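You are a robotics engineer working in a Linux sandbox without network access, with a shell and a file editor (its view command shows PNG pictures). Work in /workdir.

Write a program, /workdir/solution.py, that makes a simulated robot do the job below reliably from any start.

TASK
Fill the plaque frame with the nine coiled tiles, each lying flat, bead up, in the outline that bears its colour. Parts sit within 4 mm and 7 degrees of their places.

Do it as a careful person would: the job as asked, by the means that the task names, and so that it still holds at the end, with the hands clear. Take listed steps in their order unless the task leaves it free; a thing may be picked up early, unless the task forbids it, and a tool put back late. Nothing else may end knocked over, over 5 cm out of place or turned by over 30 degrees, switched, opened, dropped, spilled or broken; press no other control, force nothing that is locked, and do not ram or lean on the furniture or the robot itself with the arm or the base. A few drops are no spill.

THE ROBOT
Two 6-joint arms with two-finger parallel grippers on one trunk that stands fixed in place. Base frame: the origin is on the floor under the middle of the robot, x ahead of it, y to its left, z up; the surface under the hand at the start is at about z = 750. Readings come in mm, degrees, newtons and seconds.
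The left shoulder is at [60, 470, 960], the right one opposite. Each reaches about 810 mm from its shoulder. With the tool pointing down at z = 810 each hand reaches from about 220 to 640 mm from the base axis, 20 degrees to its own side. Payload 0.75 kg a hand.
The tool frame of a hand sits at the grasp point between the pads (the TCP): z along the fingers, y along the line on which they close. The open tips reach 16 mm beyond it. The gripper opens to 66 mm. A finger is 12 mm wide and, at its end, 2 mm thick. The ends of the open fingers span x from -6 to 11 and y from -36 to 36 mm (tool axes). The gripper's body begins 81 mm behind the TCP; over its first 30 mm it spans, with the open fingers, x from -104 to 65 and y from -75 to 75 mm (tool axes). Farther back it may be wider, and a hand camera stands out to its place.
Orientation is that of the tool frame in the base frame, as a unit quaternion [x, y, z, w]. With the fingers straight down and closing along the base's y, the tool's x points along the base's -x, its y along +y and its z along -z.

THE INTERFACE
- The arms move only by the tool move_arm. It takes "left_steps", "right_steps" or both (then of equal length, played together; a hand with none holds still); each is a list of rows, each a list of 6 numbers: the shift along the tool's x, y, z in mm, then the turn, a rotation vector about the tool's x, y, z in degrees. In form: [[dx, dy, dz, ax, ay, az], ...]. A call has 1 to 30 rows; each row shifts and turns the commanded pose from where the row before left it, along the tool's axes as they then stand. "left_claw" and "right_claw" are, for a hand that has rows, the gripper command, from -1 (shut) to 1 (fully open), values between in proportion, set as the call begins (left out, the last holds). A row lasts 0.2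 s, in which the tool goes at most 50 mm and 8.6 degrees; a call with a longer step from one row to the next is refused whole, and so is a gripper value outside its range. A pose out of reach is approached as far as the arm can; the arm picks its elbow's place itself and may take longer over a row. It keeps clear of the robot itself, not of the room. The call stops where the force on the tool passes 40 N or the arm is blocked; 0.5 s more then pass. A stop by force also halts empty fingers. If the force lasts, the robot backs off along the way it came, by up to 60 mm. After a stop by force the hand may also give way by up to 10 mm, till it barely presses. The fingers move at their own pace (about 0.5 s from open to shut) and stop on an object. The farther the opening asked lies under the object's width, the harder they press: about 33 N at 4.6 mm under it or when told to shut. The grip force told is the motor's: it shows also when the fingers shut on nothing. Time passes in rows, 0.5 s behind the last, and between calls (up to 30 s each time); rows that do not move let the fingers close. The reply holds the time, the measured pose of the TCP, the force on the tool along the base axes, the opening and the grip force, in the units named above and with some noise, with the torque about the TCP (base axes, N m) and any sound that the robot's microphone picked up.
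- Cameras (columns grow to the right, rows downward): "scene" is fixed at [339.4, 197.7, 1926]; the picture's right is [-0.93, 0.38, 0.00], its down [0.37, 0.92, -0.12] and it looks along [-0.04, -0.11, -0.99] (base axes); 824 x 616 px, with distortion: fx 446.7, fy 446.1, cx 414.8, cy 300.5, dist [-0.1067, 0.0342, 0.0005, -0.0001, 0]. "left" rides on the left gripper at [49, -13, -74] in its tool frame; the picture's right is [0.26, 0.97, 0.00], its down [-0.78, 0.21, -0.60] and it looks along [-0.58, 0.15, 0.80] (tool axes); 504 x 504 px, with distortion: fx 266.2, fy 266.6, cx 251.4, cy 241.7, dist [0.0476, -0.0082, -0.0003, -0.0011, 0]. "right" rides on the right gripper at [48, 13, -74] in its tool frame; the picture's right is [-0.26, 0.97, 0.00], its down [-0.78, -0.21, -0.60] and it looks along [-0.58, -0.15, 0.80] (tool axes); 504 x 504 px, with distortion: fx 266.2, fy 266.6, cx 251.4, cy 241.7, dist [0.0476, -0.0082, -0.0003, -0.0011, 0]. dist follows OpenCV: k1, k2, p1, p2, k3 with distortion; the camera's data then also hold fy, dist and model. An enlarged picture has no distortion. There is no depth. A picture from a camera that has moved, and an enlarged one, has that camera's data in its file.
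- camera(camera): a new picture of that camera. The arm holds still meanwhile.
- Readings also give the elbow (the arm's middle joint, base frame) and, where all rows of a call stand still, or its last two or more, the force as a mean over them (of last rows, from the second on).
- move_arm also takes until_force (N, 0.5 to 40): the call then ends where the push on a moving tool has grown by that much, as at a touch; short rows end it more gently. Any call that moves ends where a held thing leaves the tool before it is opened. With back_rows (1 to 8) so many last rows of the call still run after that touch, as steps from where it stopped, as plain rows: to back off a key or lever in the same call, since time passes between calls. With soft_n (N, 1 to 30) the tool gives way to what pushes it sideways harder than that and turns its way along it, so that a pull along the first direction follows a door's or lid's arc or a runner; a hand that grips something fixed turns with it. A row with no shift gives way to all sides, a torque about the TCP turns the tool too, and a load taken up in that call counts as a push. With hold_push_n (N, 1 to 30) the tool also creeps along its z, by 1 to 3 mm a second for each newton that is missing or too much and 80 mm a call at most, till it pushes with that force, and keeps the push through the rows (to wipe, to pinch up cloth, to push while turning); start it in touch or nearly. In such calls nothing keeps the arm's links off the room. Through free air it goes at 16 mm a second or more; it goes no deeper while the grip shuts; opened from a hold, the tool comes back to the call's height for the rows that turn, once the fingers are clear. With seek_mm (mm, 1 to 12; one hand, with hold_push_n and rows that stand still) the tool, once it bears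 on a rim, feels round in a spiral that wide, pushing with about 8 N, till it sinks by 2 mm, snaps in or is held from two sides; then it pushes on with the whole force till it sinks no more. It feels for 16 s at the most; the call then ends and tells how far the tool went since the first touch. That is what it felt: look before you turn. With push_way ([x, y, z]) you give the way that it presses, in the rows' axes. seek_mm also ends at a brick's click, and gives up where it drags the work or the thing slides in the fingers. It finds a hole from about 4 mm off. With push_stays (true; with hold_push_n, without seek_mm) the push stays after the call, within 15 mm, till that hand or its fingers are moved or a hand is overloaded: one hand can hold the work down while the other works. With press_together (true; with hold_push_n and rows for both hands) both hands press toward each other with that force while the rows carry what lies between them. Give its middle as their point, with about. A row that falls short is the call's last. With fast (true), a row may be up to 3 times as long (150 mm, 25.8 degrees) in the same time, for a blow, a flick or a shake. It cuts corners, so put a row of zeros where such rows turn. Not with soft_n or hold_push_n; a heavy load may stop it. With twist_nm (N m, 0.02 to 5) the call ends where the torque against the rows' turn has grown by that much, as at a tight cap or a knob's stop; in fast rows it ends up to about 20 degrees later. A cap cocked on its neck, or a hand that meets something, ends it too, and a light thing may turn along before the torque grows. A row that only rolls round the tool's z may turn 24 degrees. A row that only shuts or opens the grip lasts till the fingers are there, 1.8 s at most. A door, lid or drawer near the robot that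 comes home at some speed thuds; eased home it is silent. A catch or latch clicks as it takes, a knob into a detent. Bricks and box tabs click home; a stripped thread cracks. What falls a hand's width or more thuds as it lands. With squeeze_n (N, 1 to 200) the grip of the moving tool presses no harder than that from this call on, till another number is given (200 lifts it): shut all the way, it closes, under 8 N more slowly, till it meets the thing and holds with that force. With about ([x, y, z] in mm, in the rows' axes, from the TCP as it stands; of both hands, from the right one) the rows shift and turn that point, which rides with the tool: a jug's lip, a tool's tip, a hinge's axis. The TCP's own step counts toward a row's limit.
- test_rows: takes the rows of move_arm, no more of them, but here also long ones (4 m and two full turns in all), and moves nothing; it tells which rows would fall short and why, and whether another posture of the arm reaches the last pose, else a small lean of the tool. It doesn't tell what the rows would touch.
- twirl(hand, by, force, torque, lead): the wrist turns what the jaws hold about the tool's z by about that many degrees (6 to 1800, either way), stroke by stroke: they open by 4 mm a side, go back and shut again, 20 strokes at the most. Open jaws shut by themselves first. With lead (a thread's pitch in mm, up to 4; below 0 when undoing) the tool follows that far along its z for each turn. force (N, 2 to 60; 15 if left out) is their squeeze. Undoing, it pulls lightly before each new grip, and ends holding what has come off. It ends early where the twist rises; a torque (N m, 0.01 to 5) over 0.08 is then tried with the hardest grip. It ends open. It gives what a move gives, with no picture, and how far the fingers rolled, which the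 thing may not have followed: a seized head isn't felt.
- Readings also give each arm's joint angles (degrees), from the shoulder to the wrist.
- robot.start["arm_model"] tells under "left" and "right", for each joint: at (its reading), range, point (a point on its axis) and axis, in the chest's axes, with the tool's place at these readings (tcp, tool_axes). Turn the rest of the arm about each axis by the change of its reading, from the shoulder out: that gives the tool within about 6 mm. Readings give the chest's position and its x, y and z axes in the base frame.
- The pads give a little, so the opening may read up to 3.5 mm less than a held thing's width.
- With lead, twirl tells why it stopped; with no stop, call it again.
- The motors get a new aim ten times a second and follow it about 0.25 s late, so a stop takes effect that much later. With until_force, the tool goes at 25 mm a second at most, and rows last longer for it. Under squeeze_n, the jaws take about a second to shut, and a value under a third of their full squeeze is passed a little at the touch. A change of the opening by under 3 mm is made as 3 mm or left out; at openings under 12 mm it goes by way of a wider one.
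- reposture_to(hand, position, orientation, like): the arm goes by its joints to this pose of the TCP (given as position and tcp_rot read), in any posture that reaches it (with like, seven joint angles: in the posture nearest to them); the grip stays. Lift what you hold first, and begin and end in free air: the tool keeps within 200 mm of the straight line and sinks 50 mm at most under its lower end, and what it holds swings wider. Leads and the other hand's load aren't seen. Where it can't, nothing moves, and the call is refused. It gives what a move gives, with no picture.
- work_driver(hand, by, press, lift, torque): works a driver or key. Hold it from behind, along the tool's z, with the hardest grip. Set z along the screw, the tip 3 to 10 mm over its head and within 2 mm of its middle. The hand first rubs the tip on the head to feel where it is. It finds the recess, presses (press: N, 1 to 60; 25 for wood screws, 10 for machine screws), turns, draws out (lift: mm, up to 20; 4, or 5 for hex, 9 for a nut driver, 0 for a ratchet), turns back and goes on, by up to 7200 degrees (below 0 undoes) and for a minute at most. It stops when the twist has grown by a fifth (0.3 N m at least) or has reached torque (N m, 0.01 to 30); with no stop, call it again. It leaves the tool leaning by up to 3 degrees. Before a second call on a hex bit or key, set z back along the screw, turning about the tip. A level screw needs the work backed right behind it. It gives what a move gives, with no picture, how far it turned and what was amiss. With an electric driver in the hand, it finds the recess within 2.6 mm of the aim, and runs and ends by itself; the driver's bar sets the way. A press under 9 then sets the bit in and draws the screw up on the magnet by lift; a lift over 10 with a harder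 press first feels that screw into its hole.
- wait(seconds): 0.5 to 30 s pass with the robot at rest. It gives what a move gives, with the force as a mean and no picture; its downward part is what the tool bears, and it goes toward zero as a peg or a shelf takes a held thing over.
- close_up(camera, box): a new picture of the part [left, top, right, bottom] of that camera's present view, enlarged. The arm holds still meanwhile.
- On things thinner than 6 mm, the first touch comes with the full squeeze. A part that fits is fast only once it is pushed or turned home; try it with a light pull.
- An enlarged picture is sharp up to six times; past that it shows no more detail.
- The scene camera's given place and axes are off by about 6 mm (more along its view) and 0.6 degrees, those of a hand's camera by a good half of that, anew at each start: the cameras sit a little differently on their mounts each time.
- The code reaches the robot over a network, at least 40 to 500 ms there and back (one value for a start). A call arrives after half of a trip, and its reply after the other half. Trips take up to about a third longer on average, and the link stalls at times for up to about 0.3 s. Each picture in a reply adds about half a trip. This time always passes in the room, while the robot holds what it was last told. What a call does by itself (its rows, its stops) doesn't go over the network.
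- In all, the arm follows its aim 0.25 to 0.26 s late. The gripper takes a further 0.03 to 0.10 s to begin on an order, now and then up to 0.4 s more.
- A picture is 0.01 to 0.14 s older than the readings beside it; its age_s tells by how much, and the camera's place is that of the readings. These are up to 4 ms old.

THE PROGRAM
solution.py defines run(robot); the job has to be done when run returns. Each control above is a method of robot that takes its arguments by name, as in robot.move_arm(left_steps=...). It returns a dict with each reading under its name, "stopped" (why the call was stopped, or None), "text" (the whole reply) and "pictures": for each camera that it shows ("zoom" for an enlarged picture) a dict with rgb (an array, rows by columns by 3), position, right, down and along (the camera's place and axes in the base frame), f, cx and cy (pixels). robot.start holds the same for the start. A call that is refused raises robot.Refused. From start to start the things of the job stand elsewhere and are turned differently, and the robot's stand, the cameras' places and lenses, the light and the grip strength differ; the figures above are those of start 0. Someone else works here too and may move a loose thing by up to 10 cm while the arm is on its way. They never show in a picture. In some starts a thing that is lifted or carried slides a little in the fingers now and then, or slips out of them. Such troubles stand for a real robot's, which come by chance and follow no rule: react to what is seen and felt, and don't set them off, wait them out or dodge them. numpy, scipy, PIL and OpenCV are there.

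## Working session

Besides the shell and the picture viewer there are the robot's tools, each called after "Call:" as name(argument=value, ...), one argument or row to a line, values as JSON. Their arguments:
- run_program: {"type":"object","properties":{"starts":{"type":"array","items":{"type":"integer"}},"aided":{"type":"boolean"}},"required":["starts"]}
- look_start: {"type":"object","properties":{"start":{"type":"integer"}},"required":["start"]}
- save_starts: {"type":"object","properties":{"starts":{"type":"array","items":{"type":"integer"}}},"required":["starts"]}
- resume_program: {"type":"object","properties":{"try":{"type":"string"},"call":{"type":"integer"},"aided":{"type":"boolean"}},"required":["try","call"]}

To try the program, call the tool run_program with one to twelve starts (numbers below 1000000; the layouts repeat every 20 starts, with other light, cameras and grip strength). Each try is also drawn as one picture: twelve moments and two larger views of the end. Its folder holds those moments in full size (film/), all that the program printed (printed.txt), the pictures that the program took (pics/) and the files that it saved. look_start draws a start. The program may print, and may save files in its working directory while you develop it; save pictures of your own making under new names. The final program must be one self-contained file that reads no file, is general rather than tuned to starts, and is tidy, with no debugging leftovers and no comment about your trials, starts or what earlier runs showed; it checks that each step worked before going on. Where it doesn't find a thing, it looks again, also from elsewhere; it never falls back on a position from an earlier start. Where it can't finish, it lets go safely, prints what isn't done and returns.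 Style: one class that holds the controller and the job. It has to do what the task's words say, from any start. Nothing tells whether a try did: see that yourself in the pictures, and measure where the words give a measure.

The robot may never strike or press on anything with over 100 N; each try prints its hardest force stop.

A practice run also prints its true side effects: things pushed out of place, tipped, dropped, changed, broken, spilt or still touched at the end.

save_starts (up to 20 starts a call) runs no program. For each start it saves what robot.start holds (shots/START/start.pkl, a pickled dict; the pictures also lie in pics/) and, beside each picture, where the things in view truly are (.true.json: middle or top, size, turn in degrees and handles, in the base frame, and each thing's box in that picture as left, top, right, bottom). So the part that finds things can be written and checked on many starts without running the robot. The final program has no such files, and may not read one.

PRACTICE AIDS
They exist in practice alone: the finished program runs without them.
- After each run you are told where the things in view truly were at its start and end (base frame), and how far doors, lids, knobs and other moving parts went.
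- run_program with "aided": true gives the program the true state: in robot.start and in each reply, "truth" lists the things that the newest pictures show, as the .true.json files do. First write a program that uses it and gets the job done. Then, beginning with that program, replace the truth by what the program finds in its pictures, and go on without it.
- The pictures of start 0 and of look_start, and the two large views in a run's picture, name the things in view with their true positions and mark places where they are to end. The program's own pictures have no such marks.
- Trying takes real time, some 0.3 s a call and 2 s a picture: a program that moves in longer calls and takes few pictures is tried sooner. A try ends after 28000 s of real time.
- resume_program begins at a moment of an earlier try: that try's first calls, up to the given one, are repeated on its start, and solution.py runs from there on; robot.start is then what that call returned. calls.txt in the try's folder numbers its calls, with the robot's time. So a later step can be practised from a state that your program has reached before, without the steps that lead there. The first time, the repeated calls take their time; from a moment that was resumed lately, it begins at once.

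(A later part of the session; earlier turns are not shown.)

```bash
cd /workdir && cat src/b_vision.py
```

```text
# ---------------------------------------------------------------- pictures

# A picture with the pose of its camera. For a hand's camera, hand holds the
# tool's pose in the camera's axes and the opening of the fingers.
View = namedtuple("View", "rgb camera lens hand")
Fit = namedtuple("Fit", "pose score support")
Marks = namedtuple("Marks", "points normals shifts weights")
PIXEL = 0.4


def make_view(picture):
    camera = np.eye(4)
    axes = np.array([picture["right"], picture["down"], picture["along"]], float).T
    camera[:3, :3] = Rotation.from_matrix(axes).as_matrix()
    camera[:3, 3] = picture["position"]
    lens = (picture["f"], picture.get("fy", picture["f"]), picture["cx"], picture["cy"],
            *picture.get("dist", np.zeros(5))[:4])
    return View(np.asarray(picture["rgb"], np.float32), camera, lens, None)


def project(view, frame, points):
    """The pixels of points that are given in the axes of a frame."""
    fx, fy, cx, cy, k1, k2, p1, p2 = view.lens
    local = apply(inverse(view.camera) @ frame, points)
    depth = np.maximum(local[..., 2], 1e-3)
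    x, y = np.clip(local[..., 0] / depth, -1.6, 1.6), np.clip(local[..., 1] / depth, -1.6, 1.6)
    r2 = x * x + y * y
    radial = 1 + r2 * (k1 + k2 * r2)
    return np.stack([fx * (x * radial + 2 * p1 * x * y + p2 * (r2 + 2 * x * x)) + cx,
                     fy * (y * radial + 2 * p2 * x * y + p1 * (r2 + 2 * y * y)) + cy], -1)


def in_sight(view, frame, points):
    """Which points lie in the picture and are not behind the camera's own fingers."""
    pixels = project(view, frame, points)
    seen = (pixels > 1).all(-1) & (pixels < np.array(view.rgb.shape[1::-1]) - 2).all(-1)
    if view.hand is not None:
        tool, opening = view.hand
        eye = inverse(tool)[:3, 3]
        rays = apply(inverse(view.camera @ tool) @ frame, points) - eye
        for z, front in ((17.5, 8.0), (-10.0, 15.0), (-40.0, 24.0)):
            crossing = eye + rays * ((z - eye[2]) / np.maximum(rays[..., 2:], 1e-3))
            seen &= (crossing[..., 0] > front) | (np.abs(crossing[..., 1]) < opening / 2 - 2)
    return seen


def sample(view, frame, points):
    """The colours at a two-dimensional array of points."""
    pixels = project(view, frame, points).astype(np.float32)
    return cv2.remap(view.rgb, pixels[..., 0], pixels[..., 1], cv2.INTER_CUBIC,
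                     borderMode=cv2.BORDER_REPLICATE).clip(0, 255)


@lru_cache(maxsize=32)
def grid(half_x, half_y, z=0.0, step=PIXEL):
    """Points of a plane, with x along the columns and y along the rows."""
    x, y = (np.arange(-round(half / step), round(half / step) + 1) * step for half in (half_x, half_y))
    return at_height(np.stack(np.meshgrid(x, y), -1), z)


def blur(image, size, step=PIXEL):
    if np.iscomplexobj(image):
        return blur(image.real, size, step) + 1j * blur(image.imag, size, step)
    return cv2.GaussianBlur(np.ascontiguousarray(image, np.float32), (0, 0), size / step)


def stripes(colours, step=PIXEL):
    """The part of a plane's brightness that varies as finely as the cords, at even contrast."""
    brightness = np.log(colours.mean(-1) + 15)
    band = blur(brightness, 0.35, step) - blur(brightness, 0.8, step)
    return band / np.sqrt(blur(band * band, 1.8, step) + 0.006 ** 2)


def grain(colours, step=PIXEL):
    """The direction of fine stripes as a doubled angle; the length is near 1 for clear ones."""
    brightness = np.log(colours.mean(-1) + 15)
    band = blur(brightness, 0.35, step) - blur(brightness, 0.8, step)
    down, across = np.gradient(band, step)
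    slope = across + 1j * down
    return blur(slope * slope, 1.2, step) / (blur(np.abs(slope) ** 2, 1.2, step) + 0.015 ** 2)


def behind_tile(tile, eye, points):
    """Which points a tile or its bead hides from an eye; both are given in the tile's axes."""
    rays = (eye - points) / (eye[2] - points[..., 2:])
    hidden = np.zeros(points.shape[:-1], bool)
    for z in (0.0, THICKNESS):
        crossing = points + rays * (z - points[..., 2:])
        hidden |= (points[..., 2] < z + 2) & (insets(tile, crossing).min(-1) > -1.5)
    return hidden | behind_bead(eye, points)


def behind_bead(eye, points):
    rays = (eye - points) / (eye[2] - points[..., 2:])
    z = points[..., 2] - (points * rays)[..., :2].sum(-1) / ((rays[..., :2] ** 2).sum(-1) + 1e-9)
    nearest = points + rays * (np.clip(z, THICKNESS + 2, HEIGHT - 2) - points[..., 2])[..., None]
    return np.hypot(nearest[..., 0], nearest[..., 1]) < BEAD_RADIUS + 1.5


def unhidden(view, frame, points, others):
    """Which points are in sight, given other tiles as (tile, pose) pairs."""
    seen = in_sight(view, frame, points)
    for tile, place in others:
        back = inverse(place)
        seen &= ~behind_tile(tile, apply(back, view.camera[:3, 3]), apply(back @ frame, points))
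    return seen


def cord_points(tile, step=1.6):
    """Points spread over a tile's coil, and the direction across the cord at each."""
    points = grid(48, 38, CORD_Z, step).reshape(-1, 3)
    depths = insets(tile, points)
    keep = (depths.min(1) > 0.5) & (np.hypot(points[:, 0], points[:, 1]) > BEAD_RADIUS + 2)
    return points[keep], tile.normals[depths[keep].argmin(1)]


def match_grain(field, step, points, normals, yaws):
    """Finds the shift and the yaw at which the normals at these points agree best with a grain field."""
    half = int(np.linalg.norm(points, axis=1).max() / step) + 2
    image = np.dstack([field.real, field.imag]).astype(np.float32)
    best = (-1.0, np.zeros(2), 0.0)
    for yaw in yaws:
        spin = np.exp(1j * np.radians(yaw))
        places = (points[:, 0] + 1j * points[:, 1]) * spin / step
        doubled = ((normals[:, 0] + 1j * normals[:, 1]) * spin) ** 2
        pattern = np.zeros((2 * half + 1, 2 * half + 1, 2), np.float32)
        np.add.at(pattern, (np.rint(places.imag).astype(int) + half, np.rint(places.real).astype(int) + half),
                  np.c_[doubled.real, doubled.imag])
        scores = cv2.matchTemplate(image, pattern, cv2.TM_CCORR) / len(points)
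        _, score, _, place = cv2.minMaxLoc(scores)
        if score > best[0]:
            best = (score, (np.array(place) + half - (np.array(field.shape[::-1]) - 1) / 2) * step, yaw)
    return best


def search_plane(view, frame, points, normals, reach, yaws, others=()):
    """Slides and turns a frame in its own plane until marks on it match the picture's grain."""
    half = 1.2 * (int((np.linalg.norm(points[:, :2], axis=1).max() + reach) / 1.2) + 3)
    plane = grid(half, half, float(np.median(points[:, 2])))
    field = grain(sample(view, frame, plane))[::3, ::3] * unhidden(view, frame, plane[::3, ::3], others)
    score, shift, yaw = match_grain(field, 3 * PIXEL, points[:, :2], normals, yaws)
    return frame @ flat_pose(*shift, 0, yaw), score


def mark_jacobian(eye, marks):
    """How marks seem to shift along their normals as the frame that bears them shifts and turns."""
    rays = marks.points - eye
    lever = at_height(marks.normals, 0.0)
    lever[:, 2] = -(marks.normals * rays[:, :2]).sum(1) / rays[:, 2]
    return np.c_[lever, np.radians(np.cross(marks.points, lever))]


def solve_step(jacobian, shifts, weights, spread, pull, stiffness):
    """A robust least-squares step, drawn toward pull with the given stiffness matrix."""
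    step = np.zeros(jacobian.shape[1])
    for width in (4 * spread, 2 * spread, spread):
        robust = weights / (1 + ((shifts - jacobian @ step) / width) ** 2)
        step = np.linalg.solve(jacobian.T @ (jacobian * robust[:, None]) + stiffness,
                               jacobian.T @ (robust * shifts) + stiffness @ pull)
    return step


def join_marks(groups):
    empty = Marks(np.zeros((0, 3)), np.zeros((0, 2)), np.zeros(0), np.zeros(0))
    return Marks(*map(np.concatenate, zip(empty, *groups)))


def wrap(shifts):
    return (shifts + CORD_PITCH / 2) % CORD_PITCH - CORD_PITCH / 2


def read_cords(view, frame, members, others, span=1):
    """Marks on the cords of tiles that ride on a frame, given as (tile, pose in the frame).

    Their shifts are known only up to whole cords. Also gives the pairs of marks
    that lie span apart along one edge's cords, and how well each mark agrees.
    """
    plane = grid(48, 38.4, CORD_Z)
    coarse = plane[::4, ::4]
    groups, pairs, agreement, count = [], [np.zeros((0, 2), int)], [np.zeros((0, 2))], 0
    for tile, local in members:
        place = frame @ local
        neighbours = [(other, frame @ spot) for other, spot in members if other is not tile]
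        seen = unhidden(view, place, coarse, [*others, *neighbours])
        seen &= ~behind_bead(apply(inverse(place), view.camera[:3, 3]), coarse)
        depths = insets(tile, plane)
        depth, nearest = depths.min(-1), depths.argmin(-1)
        usable = cv2.resize(seen.astype(np.float32), plane.shape[1::-1]) * np.clip(depth - 0.3, 0, 1)
        if usable.sum() < 300:
            continue
        waves = stripes(sample(view, place, plane)) * np.exp(-2j * np.pi * (depth - CORD_FIRST) / CORD_PITCH)
        agreement.append(np.c_[waves.real[usable > 0.5], usable[usable > 0.5]])
        for edge in range(4):
            area = usable * (nearest == edge)
            keep = (area[::4, ::4] > 0.5) & (blur(area, 1.5)[::4, ::4] > 0.4)
            phases = blur(waves * area, 1.5)[::4, ::4][keep]
            groups.append(Marks(apply(local, coarse[keep]), np.tile(local[:2, :2] @ tile.normals[edge], (len(phases), 1)),
                                -np.angle(phases) * CORD_PITCH / (2 * np.pi), 0.06 * np.abs(phases) ** 2))
            index = np.full(keep.shape, -1)
            index[keep] = count + np.arange(len(phases))
            count += len(phases)
            for near, far in ((index[:-span], index[span:]), (index[:, :-span], index[:, span:])):
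                pairs.append(np.stack([near, far], -1)[(near >= 0) & (far >= 0)])
    return join_marks(groups), np.concatenate(pairs), np.concatenate(agreement).prod(1) / 0.7


def no_marks(frame, reach):
    return join_marks([])


def improve(view, frame, members, others, edges, guess, stiffness, span=0):
    """One step toward the true pose; with a span it goes by the cords' spacing and direction alone."""
    cords, pairs, agreement = read_cords(view, frame, members, others, max(span, 1))
    lines = edges(frame, 3.0 if span else 1.2)
    eye = apply(inverse(frame), view.camera[:3, 3])
    jacobian, shifts, weights = mark_jacobian(eye, cords), cords.shifts, cords.weights
    if span:
        near, far = pairs.T
        jacobian = np.r_[jacobian[far] - jacobian[near], 0.02 * span * jacobian]
        shifts = np.r_[wrap(shifts[far] - shifts[near]), 0 * shifts]
        weights = np.r_[np.sqrt(weights[far] * weights[near]), weights] * 6
    step = solve_step(np.r_[jacobian, mark_jacobian(eye, lines)], np.r_[shifts, lines.shifts],
                      np.r_[weights, lines.weights], 0.2 + 0.05 * span,
                      difference(inverse(frame) @ guess, np.eye(4)), stiffness)
    hits = lines.weights * (np.abs(lines.shifts) < 0.4)
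    total = 0.01 * len(agreement) + len(hits) + 5
    return Fit(frame @ pose(step[:3], step[3:]), (0.01 * agreement.sum() + hits.sum()) / total, total - 5)


def shift_candidates(view, frame, members, others, edges, reach=4.4):
    """The shifts within the plane at which the cords fit, the best first."""
    shifts = grid(reach, reach, 0.0, 0.2)[..., :2]
    cords, lines = read_cords(view, frame, members, others)[0], edges(frame, 3.0)
    scores = np.exp(-((lines.shifts - shifts @ lines.normals.T) / 0.5) ** 2) @ lines.weights
    directions, index = np.unique(cords.normals, axis=0, return_inverse=True)
    for number, normal in enumerate(directions):
        own = index.ravel() == number
        phase = np.exp(2j * np.pi * cords.shifts[own] / CORD_PITCH) @ cords.weights[own]
        scores = scores + (phase * np.exp(-2j * np.pi * (shifts @ normal) / CORD_PITCH)).real
    peaks = (scores >= cv2.dilate(scores, np.ones((7, 7)))) & (scores >= 0.55 * scores.max())
    order = np.argsort(-scores[peaks] * (1 - 0.04 * np.linalg.norm(shifts[peaks], axis=1)))
    return shifts[peaks][order[:6]] if scores.max() > 0 else np.zeros((1, 2))


def refine(view, frame, members, others=(), edges=no_marks, guess=None, doubt=(20, 20, 20, 15, 15, 15)):
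    """The exact pose of a frame that is placed to about 3 mm; doubt is that of the guessed pose."""
    terms = (members, others, edges, frame if guess is None else guess, np.diag((0.25 / np.array(doubt)) ** 2))
    for span in (2, 3, 5):
        frame = improve(view, frame, *terms, span).pose
    fits = []
    for shift in shift_candidates(view, frame, members, others, edges):
        fit = Fit(frame @ pose((*shift, 0)), 0, 0)
        for _ in range(3):
            fit = improve(view, fit.pose, *terms)
        fits.append(fit)
    best = max(fits, key=lambda fit: (fit.score - 0.4) * (fit.support + 5))
    return improve(view, best.pose, *terms)


def fit_tile(view, tile, guess, reach, turn, others=(), doubt=(20, 20, 20, 15, 15, 15)):
    """Finds a tile within reach and turn of a guessed pose."""
    members = [(tile, np.eye(4))]
    points, normals = cord_points(tile)
    place = search_plane(view, guess, points, normals, reach, np.arange(-turn, turn + 1, 4.0), others)[0]
    for span in (1, 2, 2):
        place = improve(view, place, members, others, no_marks, place, np.diag((0.25 / np.array(doubt)) ** 2), span).pose
    place = search_plane(view, place, points, normals, 5, [0], others)[0]
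    return refine(view, place, members, others, guess=guess, doubt=doubt)


# ---------------------------------------------------------------- the plaque in a picture

def along_segments(segments, z, spacing=3.0, margin=5.0):
    """Points along segments, and the normals to their left."""
    points, normals = [], []
    for start, end in segments:
        way = unit(end - start)
        distances = np.arange(margin, np.linalg.norm(end - start) - margin, spacing)
        points.append(start + distances[:, None] * way)
        normals.append(np.tile((-way[1], way[0]), (len(distances), 1)))
    return at_height(np.concatenate(points), z), np.concatenate(normals)


def along_rectangle(half, z, spacing=3.0):
    corners = half * np.array([(1, 1), (-1, 1), (-1, -1), (1, -1)])
    return along_segments(zip(corners, np.roll(corners, -1, 0)), z, spacing)


def along_lines(spacing=3.0):
    rows = [(MESH[r, c], MESH[r, c + 1]) for r in (1, 2) for c in range(3)]
    columns = [(MESH[r, c], MESH[r + 1, c]) for c in (1, 2) for r in range(3)]
    return along_segments(rows + columns, 0.0, spacing)


def profiles(view, frame, points, normals, reach):
    """The brightness across marks, every 0.1 mm."""
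    offsets = np.arange(-round(reach * 10), round(reach * 10) + 1) / 10
    across = points[:, None] + offsets[:, None] * at_height(normals, 0.0)[:, None]
    along = at_height(normals[:, ::-1] * (1, -1), 0.0)[:, None]
    brightness = np.mean([sample(view, frame, across + step * along).mean(-1) for step in (-1, 0, 1)], 0)
    return cv2.GaussianBlur(brightness, (21, 1), 2.5)


def peak_marks(points, normals, response, valid, weight):
    """Marks at the peaks of responses that are given across them every 0.1 mm."""
    peak = response.argmax(1)
    valid = valid[np.arange(len(peak)), peak] & (peak > 0) & (peak < response.shape[1] - 1)
    return Marks(points, normals, (peak - (response.shape[1] - 1) / 2) / 10, weight * valid)


def paper_marks(view, plaque, others, reach):
    """Marks on the printed lines and on the sheet's edge, where nothing hides them."""
    eye = apply(inverse(plaque), view.camera[:3, 3])
    groups = []
    for is_line, (points, normals) in ((True, along_lines()), (False, along_rectangle(PAPER, 0.0))):
        over_rim = points + (eye - points) * RIM / eye[2]
        seen = (np.abs(over_rim[:, :2]) < WALLS - 0.7).all(1)
        for side in (-1.5, 1.5):
            seen &= unhidden(view, plaque, points + side * at_height(normals, 0.0), others)
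        if not seen.any():
            continue
        points, normals = points[seen], normals[seen]
        level = profiles(view, plaque, points, normals, reach + 1.3)
        before, here, after = level[:, :-26], level[:, 13:-13], level[:, 26:]
        if is_line:
            groups.append(peak_marks(points, normals, before + after - 2 * here,
                                     np.minimum(before, after) > 1.03 * here + 2, 1.0))
        else:
            groups.append(peak_marks(points, normals, level[:, 17:-9] - level[:, 9:-17], after > 1.3 * before + 5, 0.4))
    return join_marks(groups)


def rim_profiles(view, plaque, reach):
    """Points on the middle of the rim, their normals and the fine detail of the brightness across them."""
    points, normals = along_rectangle((WALLS + OUTSIDE + 1.5) / 2, RIM, 6.0)
    level = np.log(profiles(view, plaque, points, normals, 6.5 + reach + 0.5) + 15)
    return points, normals, level[:, 10:] - level[:, :-10]


def rim_marks(view, plaque, reference, reach):
    """Marks on the rim, by its look in an earlier picture of the same camera."""
    points, normals, detail = rim_profiles(view, plaque, reach)
    response = np.array([cv2.matchTemplate(now[None], then[None], cv2.TM_CCORR_NORMED)[0]
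                         for now, then in zip(detail, reference)])
    return peak_marks(points, normals, response, response > 0.75, 1.0)


def plaque_features(laid):
    """Points and normals of all that shows a direction on a plaque with tiles laid as (tile, pose) pairs."""
    points, normals = along_lines(1.0)
    features = [(points, normals), along_rectangle(PAPER, 0.0, 2.0), along_rectangle(OUTSIDE, RIM, 2.0)]
    for tile, place in laid:
        points, normals = cord_points(tile, 3.2)
        features.append((apply(place, points), normals @ place[:2, :2].T))
    return [np.concatenate(part) for part in zip(*features)]


def search_plaque(view, guess, laid, reach, yaws, others=()):
    """The plaque's pose to about 2 mm, and a score."""
    points, normals = plaque_features(laid)
    eye = apply(inverse(guess), view.camera[:3, 3])
    height = CORD_Z / 2
    points = eye + (points - eye) * ((eye[2] - height) / (eye[2] - points[:, 2:]))
    return search_plane(view, guess, points, normals, reach, yaws, others)


def bright_rectangles(view, count=3):
    """The likeliest poses of an empty plaque, up to a half turn: a bright sheet in a dark rim."""
    step, centre = 3.0, flat_pose(400, 0, FLOOR_Z, 0)
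    plane = grid(420, 750, 0.0, step)
    image = np.log(sample(view, centre, plane).min(-1) + 25).astype(np.float32)
    window = grid(135, 135, 0.0, step)
    found = []
    for yaw in range(0, 180, 5):
        local = np.abs(apply(flat_pose(0, 0, 0, -yaw), window)[..., :2])
        sheet = (local < PAPER - 2).all(-1) & (local > PAPER - 30).any(-1)
        rim = (local < OUTSIDE).all(-1) & (local > WALLS).any(-1)
        scores = cv2.matchTemplate(image, (sheet / sheet.sum() - rim / rim.sum()).astype(np.float32), cv2.TM_CCORR)
        peaks = np.nonzero(scores >= cv2.dilate(scores, np.ones((21, 21))))
        margin = len(window) // 2
        found += [(scores[r, c], centre @ flat_pose(*plane[r + margin, c + margin], yaw)) for r, c in zip(*peaks)]
    chosen = []
    for _, place in sorted(found, key=lambda item: -item[0]):
        if len(chosen) < count and all(np.linalg.norm(place[:3, 3] - other[:3, 3]) > 60 for other in chosen):
            chosen.append(place)
    return chosen


# ---------------------------------------------------------------- tiles in a picture

def hue_at(view, frame, points):
    """The median colour at some points, without its brightness."""
    colour = np.log(np.median(sample(view, frame, points[None])[0], 0) + 20)
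    return colour - colour.mean()


def spot_tiles(view, centre, half, known):
    """Places of the table that show coiled cord; for each, every tile's best pose there and its score."""
    step, frame = 0.6, flat_pose(*centre, BOARD_Z, 0)
    plane = grid(half, half, CORD_Z, step)
    field = grain(sample(view, frame, plane), step)[::3, ::3] * in_sight(view, frame, plane[::3, ::3])
    plane, step = plane[::3, ::3], 3 * step
    strength = blur(np.abs(field), 12, step) - 0.7 * np.abs(blur(field, 12, step))
    peaks = (strength >= cv2.dilate(strength, np.ones((21, 21)))) & (strength > 0.15)
    padded, spots = np.pad(field, 38), []
    for row, column in zip(*np.nonzero(peaks)):
        if any(distance(frame @ pose(plane[row, column]), place) < 25 for place in known):
            continue
        window = padded[row:row + 77, column:column + 77]
        matches = {}
        for colour, tile in TILES.items():
            points, normals = cord_points(tile, 2.4)
            score, shift, yaw = match_grain(window, step, points[:, :2], normals, range(0, 360, 8))
            matches[colour] = Fit(frame @ flat_pose(*(plane[row, column, :2] + shift), 0, yaw), score, 0)
        spots.append(matches)
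    return spots


# ---------------------------------------------------------------- the fingers in a picture

def find_fingertips(view, tool, opening):
    """How far the fingertips lie from where the tool's pose puts them, in its axes, and how clearly they show."""
    points, ways = [], []
    for side in (1, -1):
        y = side * (opening / 2 + 0.35)
        edges = (((10.4, y + side * 8.7, 1), (7.5, y + side * 1.7, 16)), ((7.5, y, 16), (-2.5, y, 16)),
                 ((-2.5, y, 16), (-5.4, y, 1)))
        for start, end in np.array(edges):
            points += list(start + np.linspace(0.15, 0.85, 10)[:, None] * (end - start))
            ways += [side * unit(end - start)] * 10
    points = np.array(points)
    tangents = unit(project(view, tool, points + 0.1 * np.array(ways)) - project(view, tool, points))
    down, across = np.gradient(cv2.GaussianBlur(np.log(view.rgb.mean(-1) + 15), (0, 0), 1.5))
    axes = (inverse(tool) @ view.camera)[:3, :3]
    shift = np.zeros(3)
    for side_reach, depth_reach, count in ((11, 16, 33), (1.2, 3, 13)):
        sideways, depths = np.linspace(-side_reach, side_reach, count), np.linspace(-depth_reach, depth_reach, 17)
        shifts = shift + np.stack(np.meshgrid(sideways, sideways, depths), -1).reshape(-1, 3) @ axes.T
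        pixels = project(view, tool, points + shifts[:, None]).astype(np.float32)
        slopes = [cv2.remap(image, pixels[..., 0], pixels[..., 1], cv2.INTER_LINEAR) for image in (across, down)]
        scores = np.tanh((slopes[1] * tangents[:, 0] - slopes[0] * tangents[:, 1]) / 0.12).mean(1)
        shift = shifts[scores.argmax()]
    return shift, scores.max()
```

```bash
cd /workdir && cat src/c_arm.py
```

```text
# ---------------------------------------------------------------- the arms

Chain = namedtuple("Chain", "points axes angles tool")
JOINTS = [0, 1, 3, 4, 5, 6]           # the third of the seven readings is no joint
DOWN = pose(turn=(0, 180, 0))
FULL_OPENING = 66.0
ERROR_SIZES = np.array([1.0, 1.5, 1.5, 2.5, 2.5, 2.5, 10, 10, 5, 1.0, 1.0, 0.3])


def make_chain(model, chest):
    tool = np.eye(4)
    tool[:3, :3] = Rotation.from_matrix(np.transpose(model["tool_axes"])).as_matrix()
    tool[:3, 3] = model["tcp"]
    return Chain(apply(chest, model["point"])[JOINTS], unit(np.array(model["axis"])[JOINTS]) @ chest[:3, :3].T,
                 np.array(model["at"])[JOINTS], chest @ tool)


def forward(chain, joints):
    """The tool's pose, a point on each joint's axis, and the axes."""
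    link, points, axes = np.eye(4), [], []
    for point, axis, angle in zip(chain.points, chain.axes, joints - chain.angles):
        points.append(apply(link, point))
        axes.append(link[:3, :3] @ axis)
        hinge = pose(turn=angle * axis)
        hinge[:3, 3] = point - hinge[:3, :3] @ point
        link = link @ hinge
    return link @ chain.tool, np.array(points), np.array(axes)


def levers(points, axes, place):
    """How a place shifts and turns for each degree about each axis."""
    return np.c_[np.radians(np.cross(axes, place - points)), axes].T


def solve_joints(chain, goal, joints):
    """The joint angles near the given ones that bring the tool to a pose."""
    for _ in range(60):
        tool, points, axes = forward(chain, joints)
        miss, jacobian = difference(goal, tool), levers(points, axes, tool[:3, 3])
        if np.abs(miss).max() < 1e-3:
            break
        step = np.linalg.solve(jacobian.T @ jacobian + 1e-3 * np.eye(6), jacobian.T @ miss)
        joints = joints + step * min(1, 15 / np.abs(step).max())
    return joints


def half_turns(angle):
    return (angle + 180) % 360 - 180


def bearing(chain, position):
    x, y = (position - chain.points[1])[:2]
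    return np.degrees(np.arctan2(y, x))


def to_stance(chain, tool):
    """A downward tool pose as position, lean about x and y, and roll away from the arm's own bearing."""
    upright = tool @ DOWN
    axis = np.cross((0, 0, 1), upright[:3, 2])
    lean = axis * tilt_of(upright) / (np.linalg.norm(axis) + 1e-12)
    return np.r_[tool[:3, 3], lean[:2], half_turns(yaw_of(upright) - bearing(chain, tool[:3, 3]))]


def from_stance(chain, stance):
    yaw = stance[5] + bearing(chain, stance[:3])
    return pose(stance[:3], (*stance[3:5], 0)) @ flat_pose(0, 0, 0, yaw) @ DOWN


def route(chain, start, goal, step=30.0, turn=7.0):
    """Poses along the straight way between two downward poses, on which the wrist keeps within its roll."""
    first, last = to_stance(chain, start), to_stance(chain, goal)
    count = 1
    while True:
        poses = [from_stance(chain, stance) for stance in np.linspace(first, last, count + 1)]
        rows = np.array(rows_through(poses))
        excess = max(np.linalg.norm(rows[:, :3], axis=1).max() / step, np.linalg.norm(rows[:, 3:], axis=1).max() / turn)
        if excess <= 1:
            return poses[1:]
        count = int(count * excess) + 1


def rows_through(poses):
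    steps = [inverse(before) @ after for before, after in zip(poses, poses[1:])]
    return [[*map(float, step[:3, 3]), *map(float, turn_of(step))] for step in steps]


def make_arm(name, start):
    """What is known about one arm. Its errors are six joint offsets, a shift of its foot and a bend of its hand."""
    chest = pose(start["chest position"])
    chest[:3, :3] = Rotation.from_matrix(np.transpose(start["chest axes"])).as_matrix()
    chain = make_chain(start["arm_model"][name], chest)
    mount = inverse(read_pose(start, name)) @ make_view(start["pictures"][name]).camera
    return SimpleNamespace(name=name, side=np.sign(chain.points[0, 1]), chain=chain, mount=mount, eye=mount,
                           errors=np.zeros(12), covariance=np.diag(ERROR_SIZES ** 2), joints=chain.angles,
                           tool=chain.tool, command=chain.tool, opening=FULL_OPENING, held=None)


def read_pose(reply, name):
    tool = pose(reply[f"{name}_position"])
    tool[:3, :3] = Rotation.from_quat(reply[f"{name}_tcp_rot"]).as_matrix()
    return tool


def true_tool(arm):
    """Where the fingers are, as far as the arm's errors are known."""
    return pose(arm.errors[6:9]) @ forward(arm.chain, arm.joints + arm.errors[:6])[0] @ pose(turn=arm.errors[9:])


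def as_read(arm, goal):
    """What the arm's pose reads when the fingers are at the goal."""
    goal = pose(-arm.errors[6:9]) @ goal @ pose(turn=-arm.errors[9:])
    seed = np.array([-bearing(arm.chain, goal[:3, 3]), 30, 80, 0, 70, to_stance(arm.chain, goal)[5]])
    return forward(arm.chain, solve_joints(arm.chain, goal, seed) - arm.errors[:6])[0]


def learn_errors(arm, seen, known, doubt):
    """Corrects the arm's errors by a known thing that its camera sees; gives where it is seen then."""
    tool, (_, points, axes) = arm.tool, forward(arm.chain, arm.joints + arm.errors[:6])
    jacobian = np.c_[levers(points, axes, seen[:3, 3]), np.eye(6, 3), levers(tool[:3, 3], tool[:3, :3].T, seen[:3, 3])]
    miss, covariance = difference(known, seen), arm.covariance + np.diag((0.05 * ERROR_SIZES) ** 2)
    trust = np.linalg.inv(jacobian @ covariance @ jacobian.T + np.diag(np.square(doubt)))
    if miss @ trust @ miss < 30:
        gain = covariance @ jacobian.T @ trust
        arm.errors, arm.covariance = arm.errors + gain @ miss, covariance - gain @ jacobian @ covariance
        arm.tool = true_tool(arm)
    return arm.tool @ inverse(tool) @ seen


# ---------------------------------------------------------------- ways to hold a tile

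GRIP_POINT = np.array([2.3, 0.0, 10.3])       # where the bead's middle lies between the pads
BODY = np.array([(-104, 35, -81), (-104, -35, -81), (68, 35, -70), (68, -35, -70),
                 (25, 75, -81), (25, -75, -81), (-40, 75, -81), (-40, -75, -81)])
LEANS = np.repeat([0, 8, -8, 15, -15, 22, -22, 29, -29], 36)
GRASPS = np.array([flat_pose(0, 0, (THICKNESS + HEIGHT) / 2, 10 * index) @ pose(turn=(0, lean, 0)) @ DOWN
                   @ pose(-GRIP_POINT) for index, lean in enumerate(LEANS)])
HOPELESS = 60.0


def strain(arm, tools):
    """How awkward each of these tool poses is for an arm."""
    shoulder = arm.chain.points[1] + arm.errors[6:9]
    wrists = tools[:, :3, 3] - np.linalg.norm(arm.chain.tool[:3, 3] - arm.chain.points[4]) * tools[:, :3, 2] - shoulder
    stretch = np.linalg.norm(wrists + (0, 0, 50), axis=1)
    yaws = np.arctan2(-tools[:, 1, 0] - tools[:, 0, 1], tools[:, 1, 1] - tools[:, 0, 0])
    roll = np.abs(half_turns(np.degrees(yaws - np.arctan2(wrists[:, 1], wrists[:, 0]))))
    body = tools[:, None, 0, :3] @ BODY.T
    nearest, farthest = tools[:, 0, 3] + body.min((1, 2)), tools[:, 0, 3] + body.max((1, 2))
    return ((np.maximum(stretch - 535, 0) / 20) ** 2 + HOPELESS * (stretch > 578)
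            + (np.maximum(roll - 135, 0) / 15) ** 2 + HOPELESS * (roll > 160)
            + (np.maximum(184 - nearest, 0) / 5) ** 2
            + np.maximum(body.max((1, 2)) - 70, 0) / 8 * np.clip((farthest - 380) / 60, 0, 1)
            + (np.degrees(np.arccos(-np.clip(tools[:, 2, 2], -1, 1))) / 13) ** 2)


def blindness(tile):
    """For each grasp, how little of the plaque the hand's camera sees while the tile is set in."""
    marks = grid(*PAPER, 0.0, 8.0).reshape(-1, 3) - (*tile.home, 0)
    ahead, aside = GRASPS[:, :3, 0] @ marks.T, GRASPS[:, :3, 1] @ marks.T
    seen = (ahead > 5) & (ahead < 70) & (np.abs(aside) < 95) & (insets(tile, marks).min(1) < -5)
    return (np.maximum(90 - seen.sum(1), 0) / 30) ** 2


def clear_spots(view, plaque, places):
    """Places where the table or a board is bare and even, and the middle of the robot's reach is near."""
    step, centre = 4.0, flat_pose(340, 0, BOARD_Z, 0)
    plane = grid(200, 240, 0.0, step)
    image = cv2.medianBlur(np.log(sample(view, centre, plane) + 20).astype(np.float32), 3)
    edges = cv2.morphologyEx(image, cv2.MORPH_GRADIENT, np.ones((3, 3))).max(-1)
    roughness = cv2.dilate(edges, cv2.getStructuringElement(cv2.MORPH_ELLIPSE, (19, 19)))[12:-12:3, 15:-15:3]
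    points = apply(centre, plane[12:-12:3, 15:-15:3])
    free = (np.abs(apply(inverse(plaque), points)[..., :2]) > OUTSIDE + 48).any(-1) & (points[..., 0] > 245)
    for place in places:
        free &= np.linalg.norm(points[..., :2] - place[:2, 3], axis=-1) > 92
    return points[free], np.minimum(roughness[free] / 0.12, 4) ** 2
```

```bash
cd /workdir && cat src/d_job.py
```

```text
# ---------------------------------------------------------------- the job

ORDER = ("pink", "green", "beige", "brown", "white", "purple", "yellow", "blue", "red")
TRAVEL_Z = 868.0
WIDE = 38.0                           # the opening with which the fingers pass the bead
LOOSE = (20, 20, 6, 8, 8, 15)         # doubts about a pose: that of a tile on the table,
FLAT = (20, 20, 0.2, 0.1, 0.1, 15)    # and that of a thing known to lie flat
GOOD_FIT = 0.62


class Setback(Exception):
    """A step has failed, and the robot has to look again."""


class PlaqueFiller:
    """Finds the plaque and the tiles, and sets the tiles in one by one under the hand cameras' eyes."""

    def __init__(self, robot):
        self.robot = robot
        self.arms = [make_arm(name, robot.start) for name in ("left", "right")]
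        self.scene = make_view(robot.start["pictures"]["scene"])
        self.scene_shift = np.eye(4)
        self.plaque = self.rim_look = self.dot_hues = None
        self.places = {}              # the tiles whose poses are known
        self.laid = {}                # those of them that lie in their outlines, in the plaque's axes
        self.note(robot.start)

    def run(self):
        for arm in self.arms:
            self.find_fingers(arm, self.robot.start["pictures"][arm.name])
            self.synchronize(arm)
        setbacks = dict.fromkeys(ORDER, 0)
        self.survey()
        for _ in range(60):
            todo = [colour for colour in self.unfinished() if colour in self.places and setbacks[colour] < 8]
            if self.plaque is None or not todo:
                break
            setbacks[todo[0]] += 1
            try:
                self.bring(todo[0])
            except Setback as setback:
                print(f"The {todo[0]} tile: {setback}.")
                self.recover()
            self.check()
        self.park()
        left_over = self.unfinished()
        print(f"Not in place: {', '.join(left_over)}." if left_over else "All nine tiles lie in their outlines.")

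    # ------------------------------------------------------------ moving

    def note(self, reply):
        for arm in self.arms:
            angles = np.array(reply[f"{arm.name}_joint angles"])[JOINTS]
            arm.joints = solve_joints(arm.chain, read_pose(reply, arm.name), angles)
            arm.tool, arm.opening = true_tool(arm), reply[f"{arm.name}_grip_width"]

    def follow(self, arm, poses, opening=None):
        """Commands the arm through poses in the terms of its readings."""
        grip = {} if opening is None else {f"{arm.name}_claw": 2 * opening / FULL_OPENING - 1}
        for first in range(0, len(poses), 30):
            part = poses[first:first + 30]
            reply = self.robot.move_arm(**{f"{arm.name}_steps": rows_through([arm.command, *part])}, **grip)
            self.note(reply)
            arm.command = part[-1]
            if reply["stopped"] or "short" in reply["text"]:
                arm.command = read_pose(reply, arm.name)
                raise Setback(f"the arm was stopped ({reply['stopped']})")
        if arm.held and arm.opening < 6:
            raise Setback("it slipped out of the fingers")

    def synchronize(self, arm):
        """Gives the arm a known commanded pose, since the rows only tell changes of it."""
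        goal = raised(forward(arm.chain, arm.joints)[0], 10)
        try:
            self.note(self.robot.reposture_to(
                hand=arm.name, position=goal[:3, 3].tolist(), like=np.insert(arm.joints, 2, 0).tolist(),
                orientation=Rotation.from_matrix(goal[:3, :3]).as_quat().tolist()))
            arm.command = goal
        except self.robot.Refused:
            pass

    def go(self, arm, *goals, opening=None):
        poses = [arm.command]
        for goal in goals:
            poses += route(arm.chain, poses[-1], as_read(arm, goal))
        self.follow(arm, poses[1:], opening)

    def shift(self, arm, change):
        self.follow(arm, route(arm.chain, arm.command, moved(arm.command, change)))

    def grip(self, arm, opening):
        self.follow(arm, [arm.command] * 3, opening)

    def lift(self, arm, height):
        """Rises straight: the first row takes up the friction of the joints that turn back."""
        reach = np.linalg.norm((arm.tool[:3, 3] - arm.chain.points[1])[:2])
        joints = solve_joints(arm.chain, arm.command, arm.joints) - (0, reach / 260, 0.6, 0, -0.5, 0)
        start = forward(arm.chain, joints)[0]
        self.follow(arm, [start, *route(arm.chain, start, raised(start, height), step=12)])

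    def slanted(self, arm, goal, height):
        """A pose above the goal from which all joints keep turning one way, so that their friction stays the same."""
        way = flat_pose(0, 0, 0, bearing(arm.chain, goal[:3, 3]))
        return pose(apply(way, height * np.array([0.1, 0.25, 1.0]))) @ goal

    def travel(self, arm, goal, height, opening=None):
        """Goes over everything on the boards to a height above the goal."""
        over = self.slanted(arm, goal, max(TRAVEL_Z - goal[2, 3], height + 25))
        self.go(arm, over, self.slanted(arm, goal, height + 4), opening=opening)

    def steer(self, arm, goal, height, turn=False):
        """One step down the slant that makes up for where the arm has got to."""
        change = difference(self.slanted(arm, goal, height), arm.tool)
        if not turn or np.linalg.norm(change[3:]) < 0.45:
            change[3:] = 0
        self.shift(arm, change)

    def touch_down(self, arm, goal, beyond):
        """Lowers the held tile until it is borne, and takes the press off it again."""
        change = difference(raised(goal, -beyond), arm.tool) * (1, 1, 1, 0, 0, 0)
        self.follow(arm, [moved(arm.command, change * share) for share in (0.3, 0.6, 0.85, 1)])
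        self.shift(arm, np.array([0, 0, np.clip(arm.tool[2, 3] - goal[2, 3] + beyond, 0, 12), 0, 0, 0]))

    def rest(self, arm):
        self.go(arm, flat_pose(330, 520 * arm.side, 900, 0) @ DOWN)

    def park(self):
        for arm in self.arms:
            if abs(arm.tool[1, 3]) < 700 or arm.tool[2, 3] < 1000:
                self.go(arm, flat_pose(360, 470 * arm.side, 1050, 0) @ DOWN,
                        flat_pose(110, 765 * arm.side, 1050, 80 * arm.side) @ DOWN)

    def recover(self):
        for arm in self.arms:
            if arm.held and arm.opening > 6:
                self.put_aside(arm)
            if arm.held:
                self.places.pop(arm.held[0], None)
                arm.held = None
            if arm.tool[2, 3] < TRAVEL_Z - 25:
                self.grip(arm, WIDE)
                self.lift(arm, TRAVEL_Z - arm.tool[2, 3])
            if arm.tool[2, 3] < 1000:
                self.synchronize(arm)
                self.rest(arm)

    # ------------------------------------------------------------ the scene camera

    def scene_view(self, picture):
        view = make_view(picture)
        return view._replace(camera=self.scene_shift @ view.camera)

    def overview(self):
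        self.scene = self.scene_view(self.robot.camera(camera="scene")["pictures"]["scene"])
        return self.scene

    def zoom(self, centre, radius):
        """An enlarged picture of the table around the origin of a pose."""
        size = np.array(self.scene.rgb.shape[1::-1])
        ring = project(self.scene, pose(centre[:3, 3]), [(radius, 0, 0), (0, radius, 0), (-radius, 0, 0), (0, -radius, 0)])
        half = size * np.clip(np.linalg.norm(ring - ring.mean(0), axis=1).max() / size[1], 1 / 12, 1 / 2)
        middle = np.clip(ring.mean(0), half, size - half)
        box = np.r_[middle - half, middle + half].round().astype(int).tolist()
        return self.scene_view(self.robot.close_up(camera="scene", box=box)["pictures"]["zoom"])

    def survey(self):
        """Looks for whatever is not found yet, with the arms out of the way."""
        self.park()
        if self.plaque is None:
            self.find_plaque()
        for radius in (190, 135):
            if self.plaque is not None and len(self.places) < len(TILES):
                self.find_tiles(radius)

    def find_plaque(self):
        for guess in bright_rectangles(self.overview(), 5):
            view = self.zoom(guess, 150)
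            yaws = [half + yaw for half in (0, 180) for yaw in range(-10, 11, 2)]
            place = search_plaque(view, guess, [], 30, yaws)[0]
            for _ in range(2):
                fit = refine(view, place, [], edges=lambda frame, reach: paper_marks(view, frame, [], reach),
                             doubt=(20, 20, 15, 0.2, 0.2, 15))
                place = fit.pose
            if fit.score > GOOD_FIT:
                self.scene_shift = pose((0, 0, FLOOR_Z - place[2, 3]))
                self.plaque = levelled(place, FLOOR_Z)
                self.rim_look = rim_profiles(view, place, 0)[2]
                dots = grid(3, 3, 0.0, 1.0).reshape(-1, 3)
                self.dot_hues = {colour: hue_at(view, place @ home_of(tile), dots) for colour, tile in TILES.items()}
                return

    def find_tiles(self, radius):
        """Goes over the table in enlarged pictures, outward from the plaque, until all tiles are found."""
        spacing = 1.25 * radius
        lattice = [flat_pose(x, y, BOARD_Z, 0) for x in np.arange(170 + spacing / 2, 640, spacing)
                   for y in np.arange(-540 + spacing / 2, 860, spacing)]
        for centre in sorted(lattice, key=lambda place: abs(place[0, 3] - self.plaque[0, 3]) + distance(place, self.plaque) / 4):
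            if len(self.places) == len(TILES):
                return
            view = self.zoom(centre, radius)
            for matches in spot_tiles(view, centre[:2, 3], radius, self.places.values()):
                self.identify(view, matches)

    def identify(self, view, matches):
        """Takes a patch of cord for the missing tile whose shape and colour it has, if there is one."""
        found = []
        likeliest = sorted((colour for colour in TILES if colour not in self.places), key=lambda c: -matches[c].score)
        for colour in likeliest[:3]:
            tile, match = TILES[colour], matches[colour]
            for half in (0, 180) if match.score > 0.3 else ():
                fit = fit_tile(view, tile, match.pose @ flat_pose(0, 0, 0, half), 8, 8, doubt=LOOSE)
                hue = hue_at(view, fit.pose, cord_points(tile)[0])
                found.append((fit.score - 0.15 * np.linalg.norm(hue - self.dot_hues[colour]), colour, fit))
        if found:
            _, colour, fit = max(found, key=lambda item: item[0])
            if fit.score > 0.5 and fit.support > 80 and all(distance(fit.pose, other) > 20 for other in self.places.values()):
                self.places[colour] = fit.pose

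    def check(self):
        """Measures the plaque and the tiles in it from above, and looks for whatever is lost."""
        if not self.inspect():
            self.park()
            self.inspect()
        if len(self.places) < len(TILES):
            self.survey()

    def inspect(self):
        guess, laid = self.plaque, [(TILES[colour], local) for colour, local in self.laid.items()]
        for reach in (12, 120):
            if reach > 12:
                guess = search_plaque(self.zoom(guess, 220), guess, laid, reach, range(-40, 41, 3))[0]
            view = self.zoom(guess, 135)
            place = search_plaque(view, guess, laid, 12, range(-4, 5))[0]

            def edges(frame, width):
                cover = [(tile, frame @ local) for tile, local in laid]
                return join_marks([paper_marks(view, frame, cover, width), rim_marks(view, frame, self.rim_look, width)])

            fit = refine(view, place, [], edges=edges, doubt=FLAT)
            if fit.score > 0.4:
                break
        else:
            return False
        self.plaque, complete = levelled(fit.pose, FLOOR_Z), True
        for tile, local in laid:
            found = fit_tile(view, tile, self.plaque @ local, 5, 4, doubt=FLAT)
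            self.places[tile.colour], self.laid[tile.colour] = found.pose, levelled(inverse(self.plaque) @ found.pose, 0)
            if found.score < 0.5:
                self.forget(tile.colour)
                complete = False
        return complete

    def forget(self, colour):
        self.places.pop(colour, None)
        self.laid.pop(colour, None)

    def unfinished(self):
        def in_place(colour):
            miss = difference(self.laid[colour], home_of(TILES[colour]))
            return np.hypot(*miss[:2]) < 3.3 and abs(miss[5]) < 5
        return [colour for colour in ORDER if colour not in self.laid or not in_place(colour)]

    # ------------------------------------------------------------ the hand cameras

    def find_fingers(self, arm, picture):
        """Learns where the camera sits on the hand from where it sees the fingertips."""
        view = make_view(picture)
        shift, score = find_fingertips(view, view.camera @ inverse(arm.mount), arm.opening)
        if score > 0.45:
            arm.eye = pose(-shift) @ arm.mount

    def look(self, arm):
        view = make_view(self.robot.camera(camera=arm.name)["pictures"][arm.name])
        arm.joints = solve_joints(arm.chain, view.camera @ inverse(arm.mount), arm.joints)
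        arm.tool = true_tool(arm)
        return view._replace(camera=arm.tool @ arm.eye, hand=(inverse(arm.eye), arm.opening))

    def see_tile(self, arm, colour):
        """The pose of a tile that lies under the open hand."""
        known = self.places[colour]
        fit = fit_tile(self.look(arm), TILES[colour], known, 40, 12)
        if fit.score < GOOD_FIT or fit.support < 40:
            self.forget(colour)
            raise Setback("it is not where it was")
        return learn_errors(arm, fit.pose, known, (3, 3, 5, 1.5, 1.5, 1.2) if tilt_of(known) < 4 else (4, 4, 8, 8, 8, 2))

    def see_held(self, arm, view):
        """Brings up to date how the tile sits in the fingers."""
        colour, local = arm.held
        fit = fit_tile(view, TILES[colour], arm.tool @ local, 5, 8, doubt=(2, 2, 2, 5, 5, 10))
        if fit.score < GOOD_FIT:
            raise Setback("it does not sit in the fingers as it should")
        arm.held = colour, inverse(arm.tool) @ fit.pose

    def see_plaque(self, arm, view, guess, reach):
        """The plaque's pose, by its printed lines and the tiles in it."""
        held = [(TILES[arm.held[0]], arm.tool @ arm.held[1])] if arm.held else []
        laid = [(TILES[colour], local) for colour, local in self.laid.items()]

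        def edges(frame, width):
            return paper_marks(view, frame, held + [(tile, frame @ local) for tile, local in laid], width)

        place = search_plaque(view, guess, laid, reach, range(-6, 7, 2), held)[0] if reach else guess
        fit = refine(view, place, laid, held, edges, guess, (20, 20, 6, 3, 3, 10) if reach else (1, 1, 1, 0.5, 0.5, 0.5))
        if fit.score < 0.5 or fit.support < 15:
            raise Setback("the plaque is not where it was")
        return fit.pose

    # ------------------------------------------------------------ planning

    def reachable(self, arm, tools):
        poses = [arm.command]
        for tool in tools:
            over = raised(tool, TRAVEL_Z - tool[2, 3])
            for goal in (over, tool, over):
                poses += route(arm.chain, poses[-1], as_read(arm, goal), step=300, turn=70)
        return "short" not in self.robot.test_rows(**{f"{arm.name}_steps": rows_through(poses[:31])})["text"]

    def options(self, colour):
        """Ways to move a tile on, the best first, as (cost, arm, grasp, spot); with no spot it goes to its outline."""
        tile = TILES[colour]
        takes = [strain(arm, self.places[colour] @ GRASPS) for arm in self.arms]
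        seats = [strain(arm, self.plaque @ home_of(tile) @ GRASPS) + blindness(tile) for arm in self.arms]
        options = [(cost, arm, grasp, None) for arm, take, seat in zip(self.arms, takes, seats)
                   for cost, grasp in zip(take + seat, GRASPS)]
        if min(option[0] for option in options) > 12:
            for spot, roughness in self.relay_spots(colour):
                stops = [strain(arm, spot @ GRASPS) for arm in self.arms]
                onward = min((stop + seat).min() for stop, seat in zip(stops, seats))
                for arm, take, stop in zip(self.arms, takes, stops):
                    best = (take + stop).argmin()
                    options.append((take[best] + stop[best] + onward + roughness + 10, arm, GRASPS[best], spot))
        return sorted((option for option in options if option[0] < HOPELESS), key=lambda option: option[0])

    def relay_spots(self, colour):
        others = [place for other, place in self.places.items() if other != colour]
        points, roughness = clear_spots(self.overview(), self.plaque, others)
        stretch = np.max([np.linalg.norm((points - arm.chain.points[1])[:, :2], axis=1) for arm in self.arms], 0)
        best = np.argsort(roughness + (np.maximum(stretch - 530, 0) / 22) ** 2)[:8]
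        return [(flat_pose(*points[index], yaw), roughness[index]) for index in best for yaw in range(0, 360, 20)]

    def plan(self, colour):
        for _, arm, grasp, spot in self.options(colour)[:25]:
            goal = self.plaque @ home_of(TILES[colour]) if spot is None else spot
            if self.reachable(arm, [self.places[colour] @ grasp, goal @ grasp]):
                return arm, grasp, spot
        raise Setback("no hand can bring it to its outline")

    # ------------------------------------------------------------ handling tiles

    def bring(self, colour):
        arm, grasp, spot = self.plan(colour)
        if arm.tool[2, 3] > 1000:
            self.go(arm, flat_pose(360, 470 * arm.side, 1000, 0) @ DOWN)
        self.pick(arm, colour, grasp)
        if spot is None:
            self.seat(arm, colour)
        else:
            self.set_down(arm, spot)
        self.rest(arm)

    def pick(self, arm, colour, grasp):
        place = self.places[colour]
        for _ in range(3):
            self.travel(arm, place @ grasp, 45, WIDE)
            place = self.see_tile(arm, colour)
            miss = difference(self.slanted(arm, place @ grasp, 45), arm.tool)
            if np.hypot(*miss[:2]) < 8 and np.linalg.norm(miss[3:]) < 5:
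                break
        for height in (22, 9, 0):
            self.steer(arm, place @ grasp, height, turn=height > 10)
        local = inverse(arm.tool) @ place
        self.laid.pop(colour, None)
        self.grip(arm, 0)
        if not 9 < arm.opening < 19:
            self.forget(colour)
            raise Setback("the fingers did not close on its bead")
        local[1, 3] -= apply(local, (0, 0, (THICKNESS + HEIGHT) / 2))[1]
        arm.held = colour, local
        self.lift(arm, TRAVEL_Z - 12 - arm.tool[2, 3])

    def seat(self, arm, colour):
        seat, plaque = roomiest_seat(TILES[colour], self.laid), self.plaque

        def goal():
            return raised(plaque @ seat @ inverse(arm.held[1]), RIM)

        self.travel(arm, goal(), 35)
        view = self.look(arm)
        self.see_held(arm, view)
        plaque = learn_errors(arm, self.see_plaque(arm, view, plaque, 35), self.plaque, (2, 2, 1.5, 0.5, 0.5, 0.7))
        for _ in range(5):
            self.steer(arm, goal(), 20, turn=True)
            self.steer(arm, goal(), 10)
            view = self.look(arm)
            self.see_held(arm, view)
            plaque = self.see_plaque(arm, view, plaque, 0)
            self.steer(arm, goal(), 5)
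            self.steer(arm, goal(), 1.5)
            miss = difference(self.slanted(arm, goal(), 1.5), arm.tool)
            if np.hypot(*miss[:2]) < 1.0 and abs(miss[5]) < 1.0:
                self.touch_down(arm, raised(goal(), -RIM), 2.5)
                view = self.look(arm)
                self.see_held(arm, view)
                plaque = self.see_plaque(arm, view, plaque, 0)
                local = inverse(plaque) @ arm.tool @ arm.held[1]
                if outline(TILES[colour], local)[:, 2].max() < 4.5:
                    self.let_go(arm, self.plaque @ levelled(local, 0))
                    self.laid[colour] = levelled(local, 0)
                    return
            self.lift(arm, goal()[2, 3] + 40 - arm.tool[2, 3])
            self.travel(arm, goal(), 35)
        raise Setback("it does not go in")

    def set_down(self, arm, spot):
        self.travel(arm, spot @ inverse(arm.held[1]), 35)
        self.see_held(arm, self.look(arm))
        goal = spot @ inverse(arm.held[1])
        for height in (15, 5):
            self.steer(arm, goal, height, turn=height > 10)
        self.touch_down(arm, goal, BOARD_Z - TABLE_Z + 2)
        colour = arm.held[0]
        self.let_go(arm, levelled(arm.tool @ arm.held[1], BOARD_Z))
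        self.rest(arm)
        fit = fit_tile(self.zoom(spot, 0), TILES[colour], self.places[colour], 25, 12, doubt=LOOSE)
        self.places[colour] = fit.pose
        if fit.score < 0.5:
            self.forget(colour)

    def let_go(self, arm, place):
        self.places[arm.held[0]], arm.held = place, None
        self.grip(arm, WIDE)
        self.lift(arm, TRAVEL_Z - 12 - arm.tool[2, 3])

    def put_aside(self, arm):
        colour = arm.held[0]
        self.lift(arm, max(TRAVEL_Z - 12 - arm.tool[2, 3], 5))
        self.synchronize(arm)
        self.set_down(arm, levelled(self.places[colour], BOARD_Z))


def run(robot):
    PlaqueFiller(robot).run()
```

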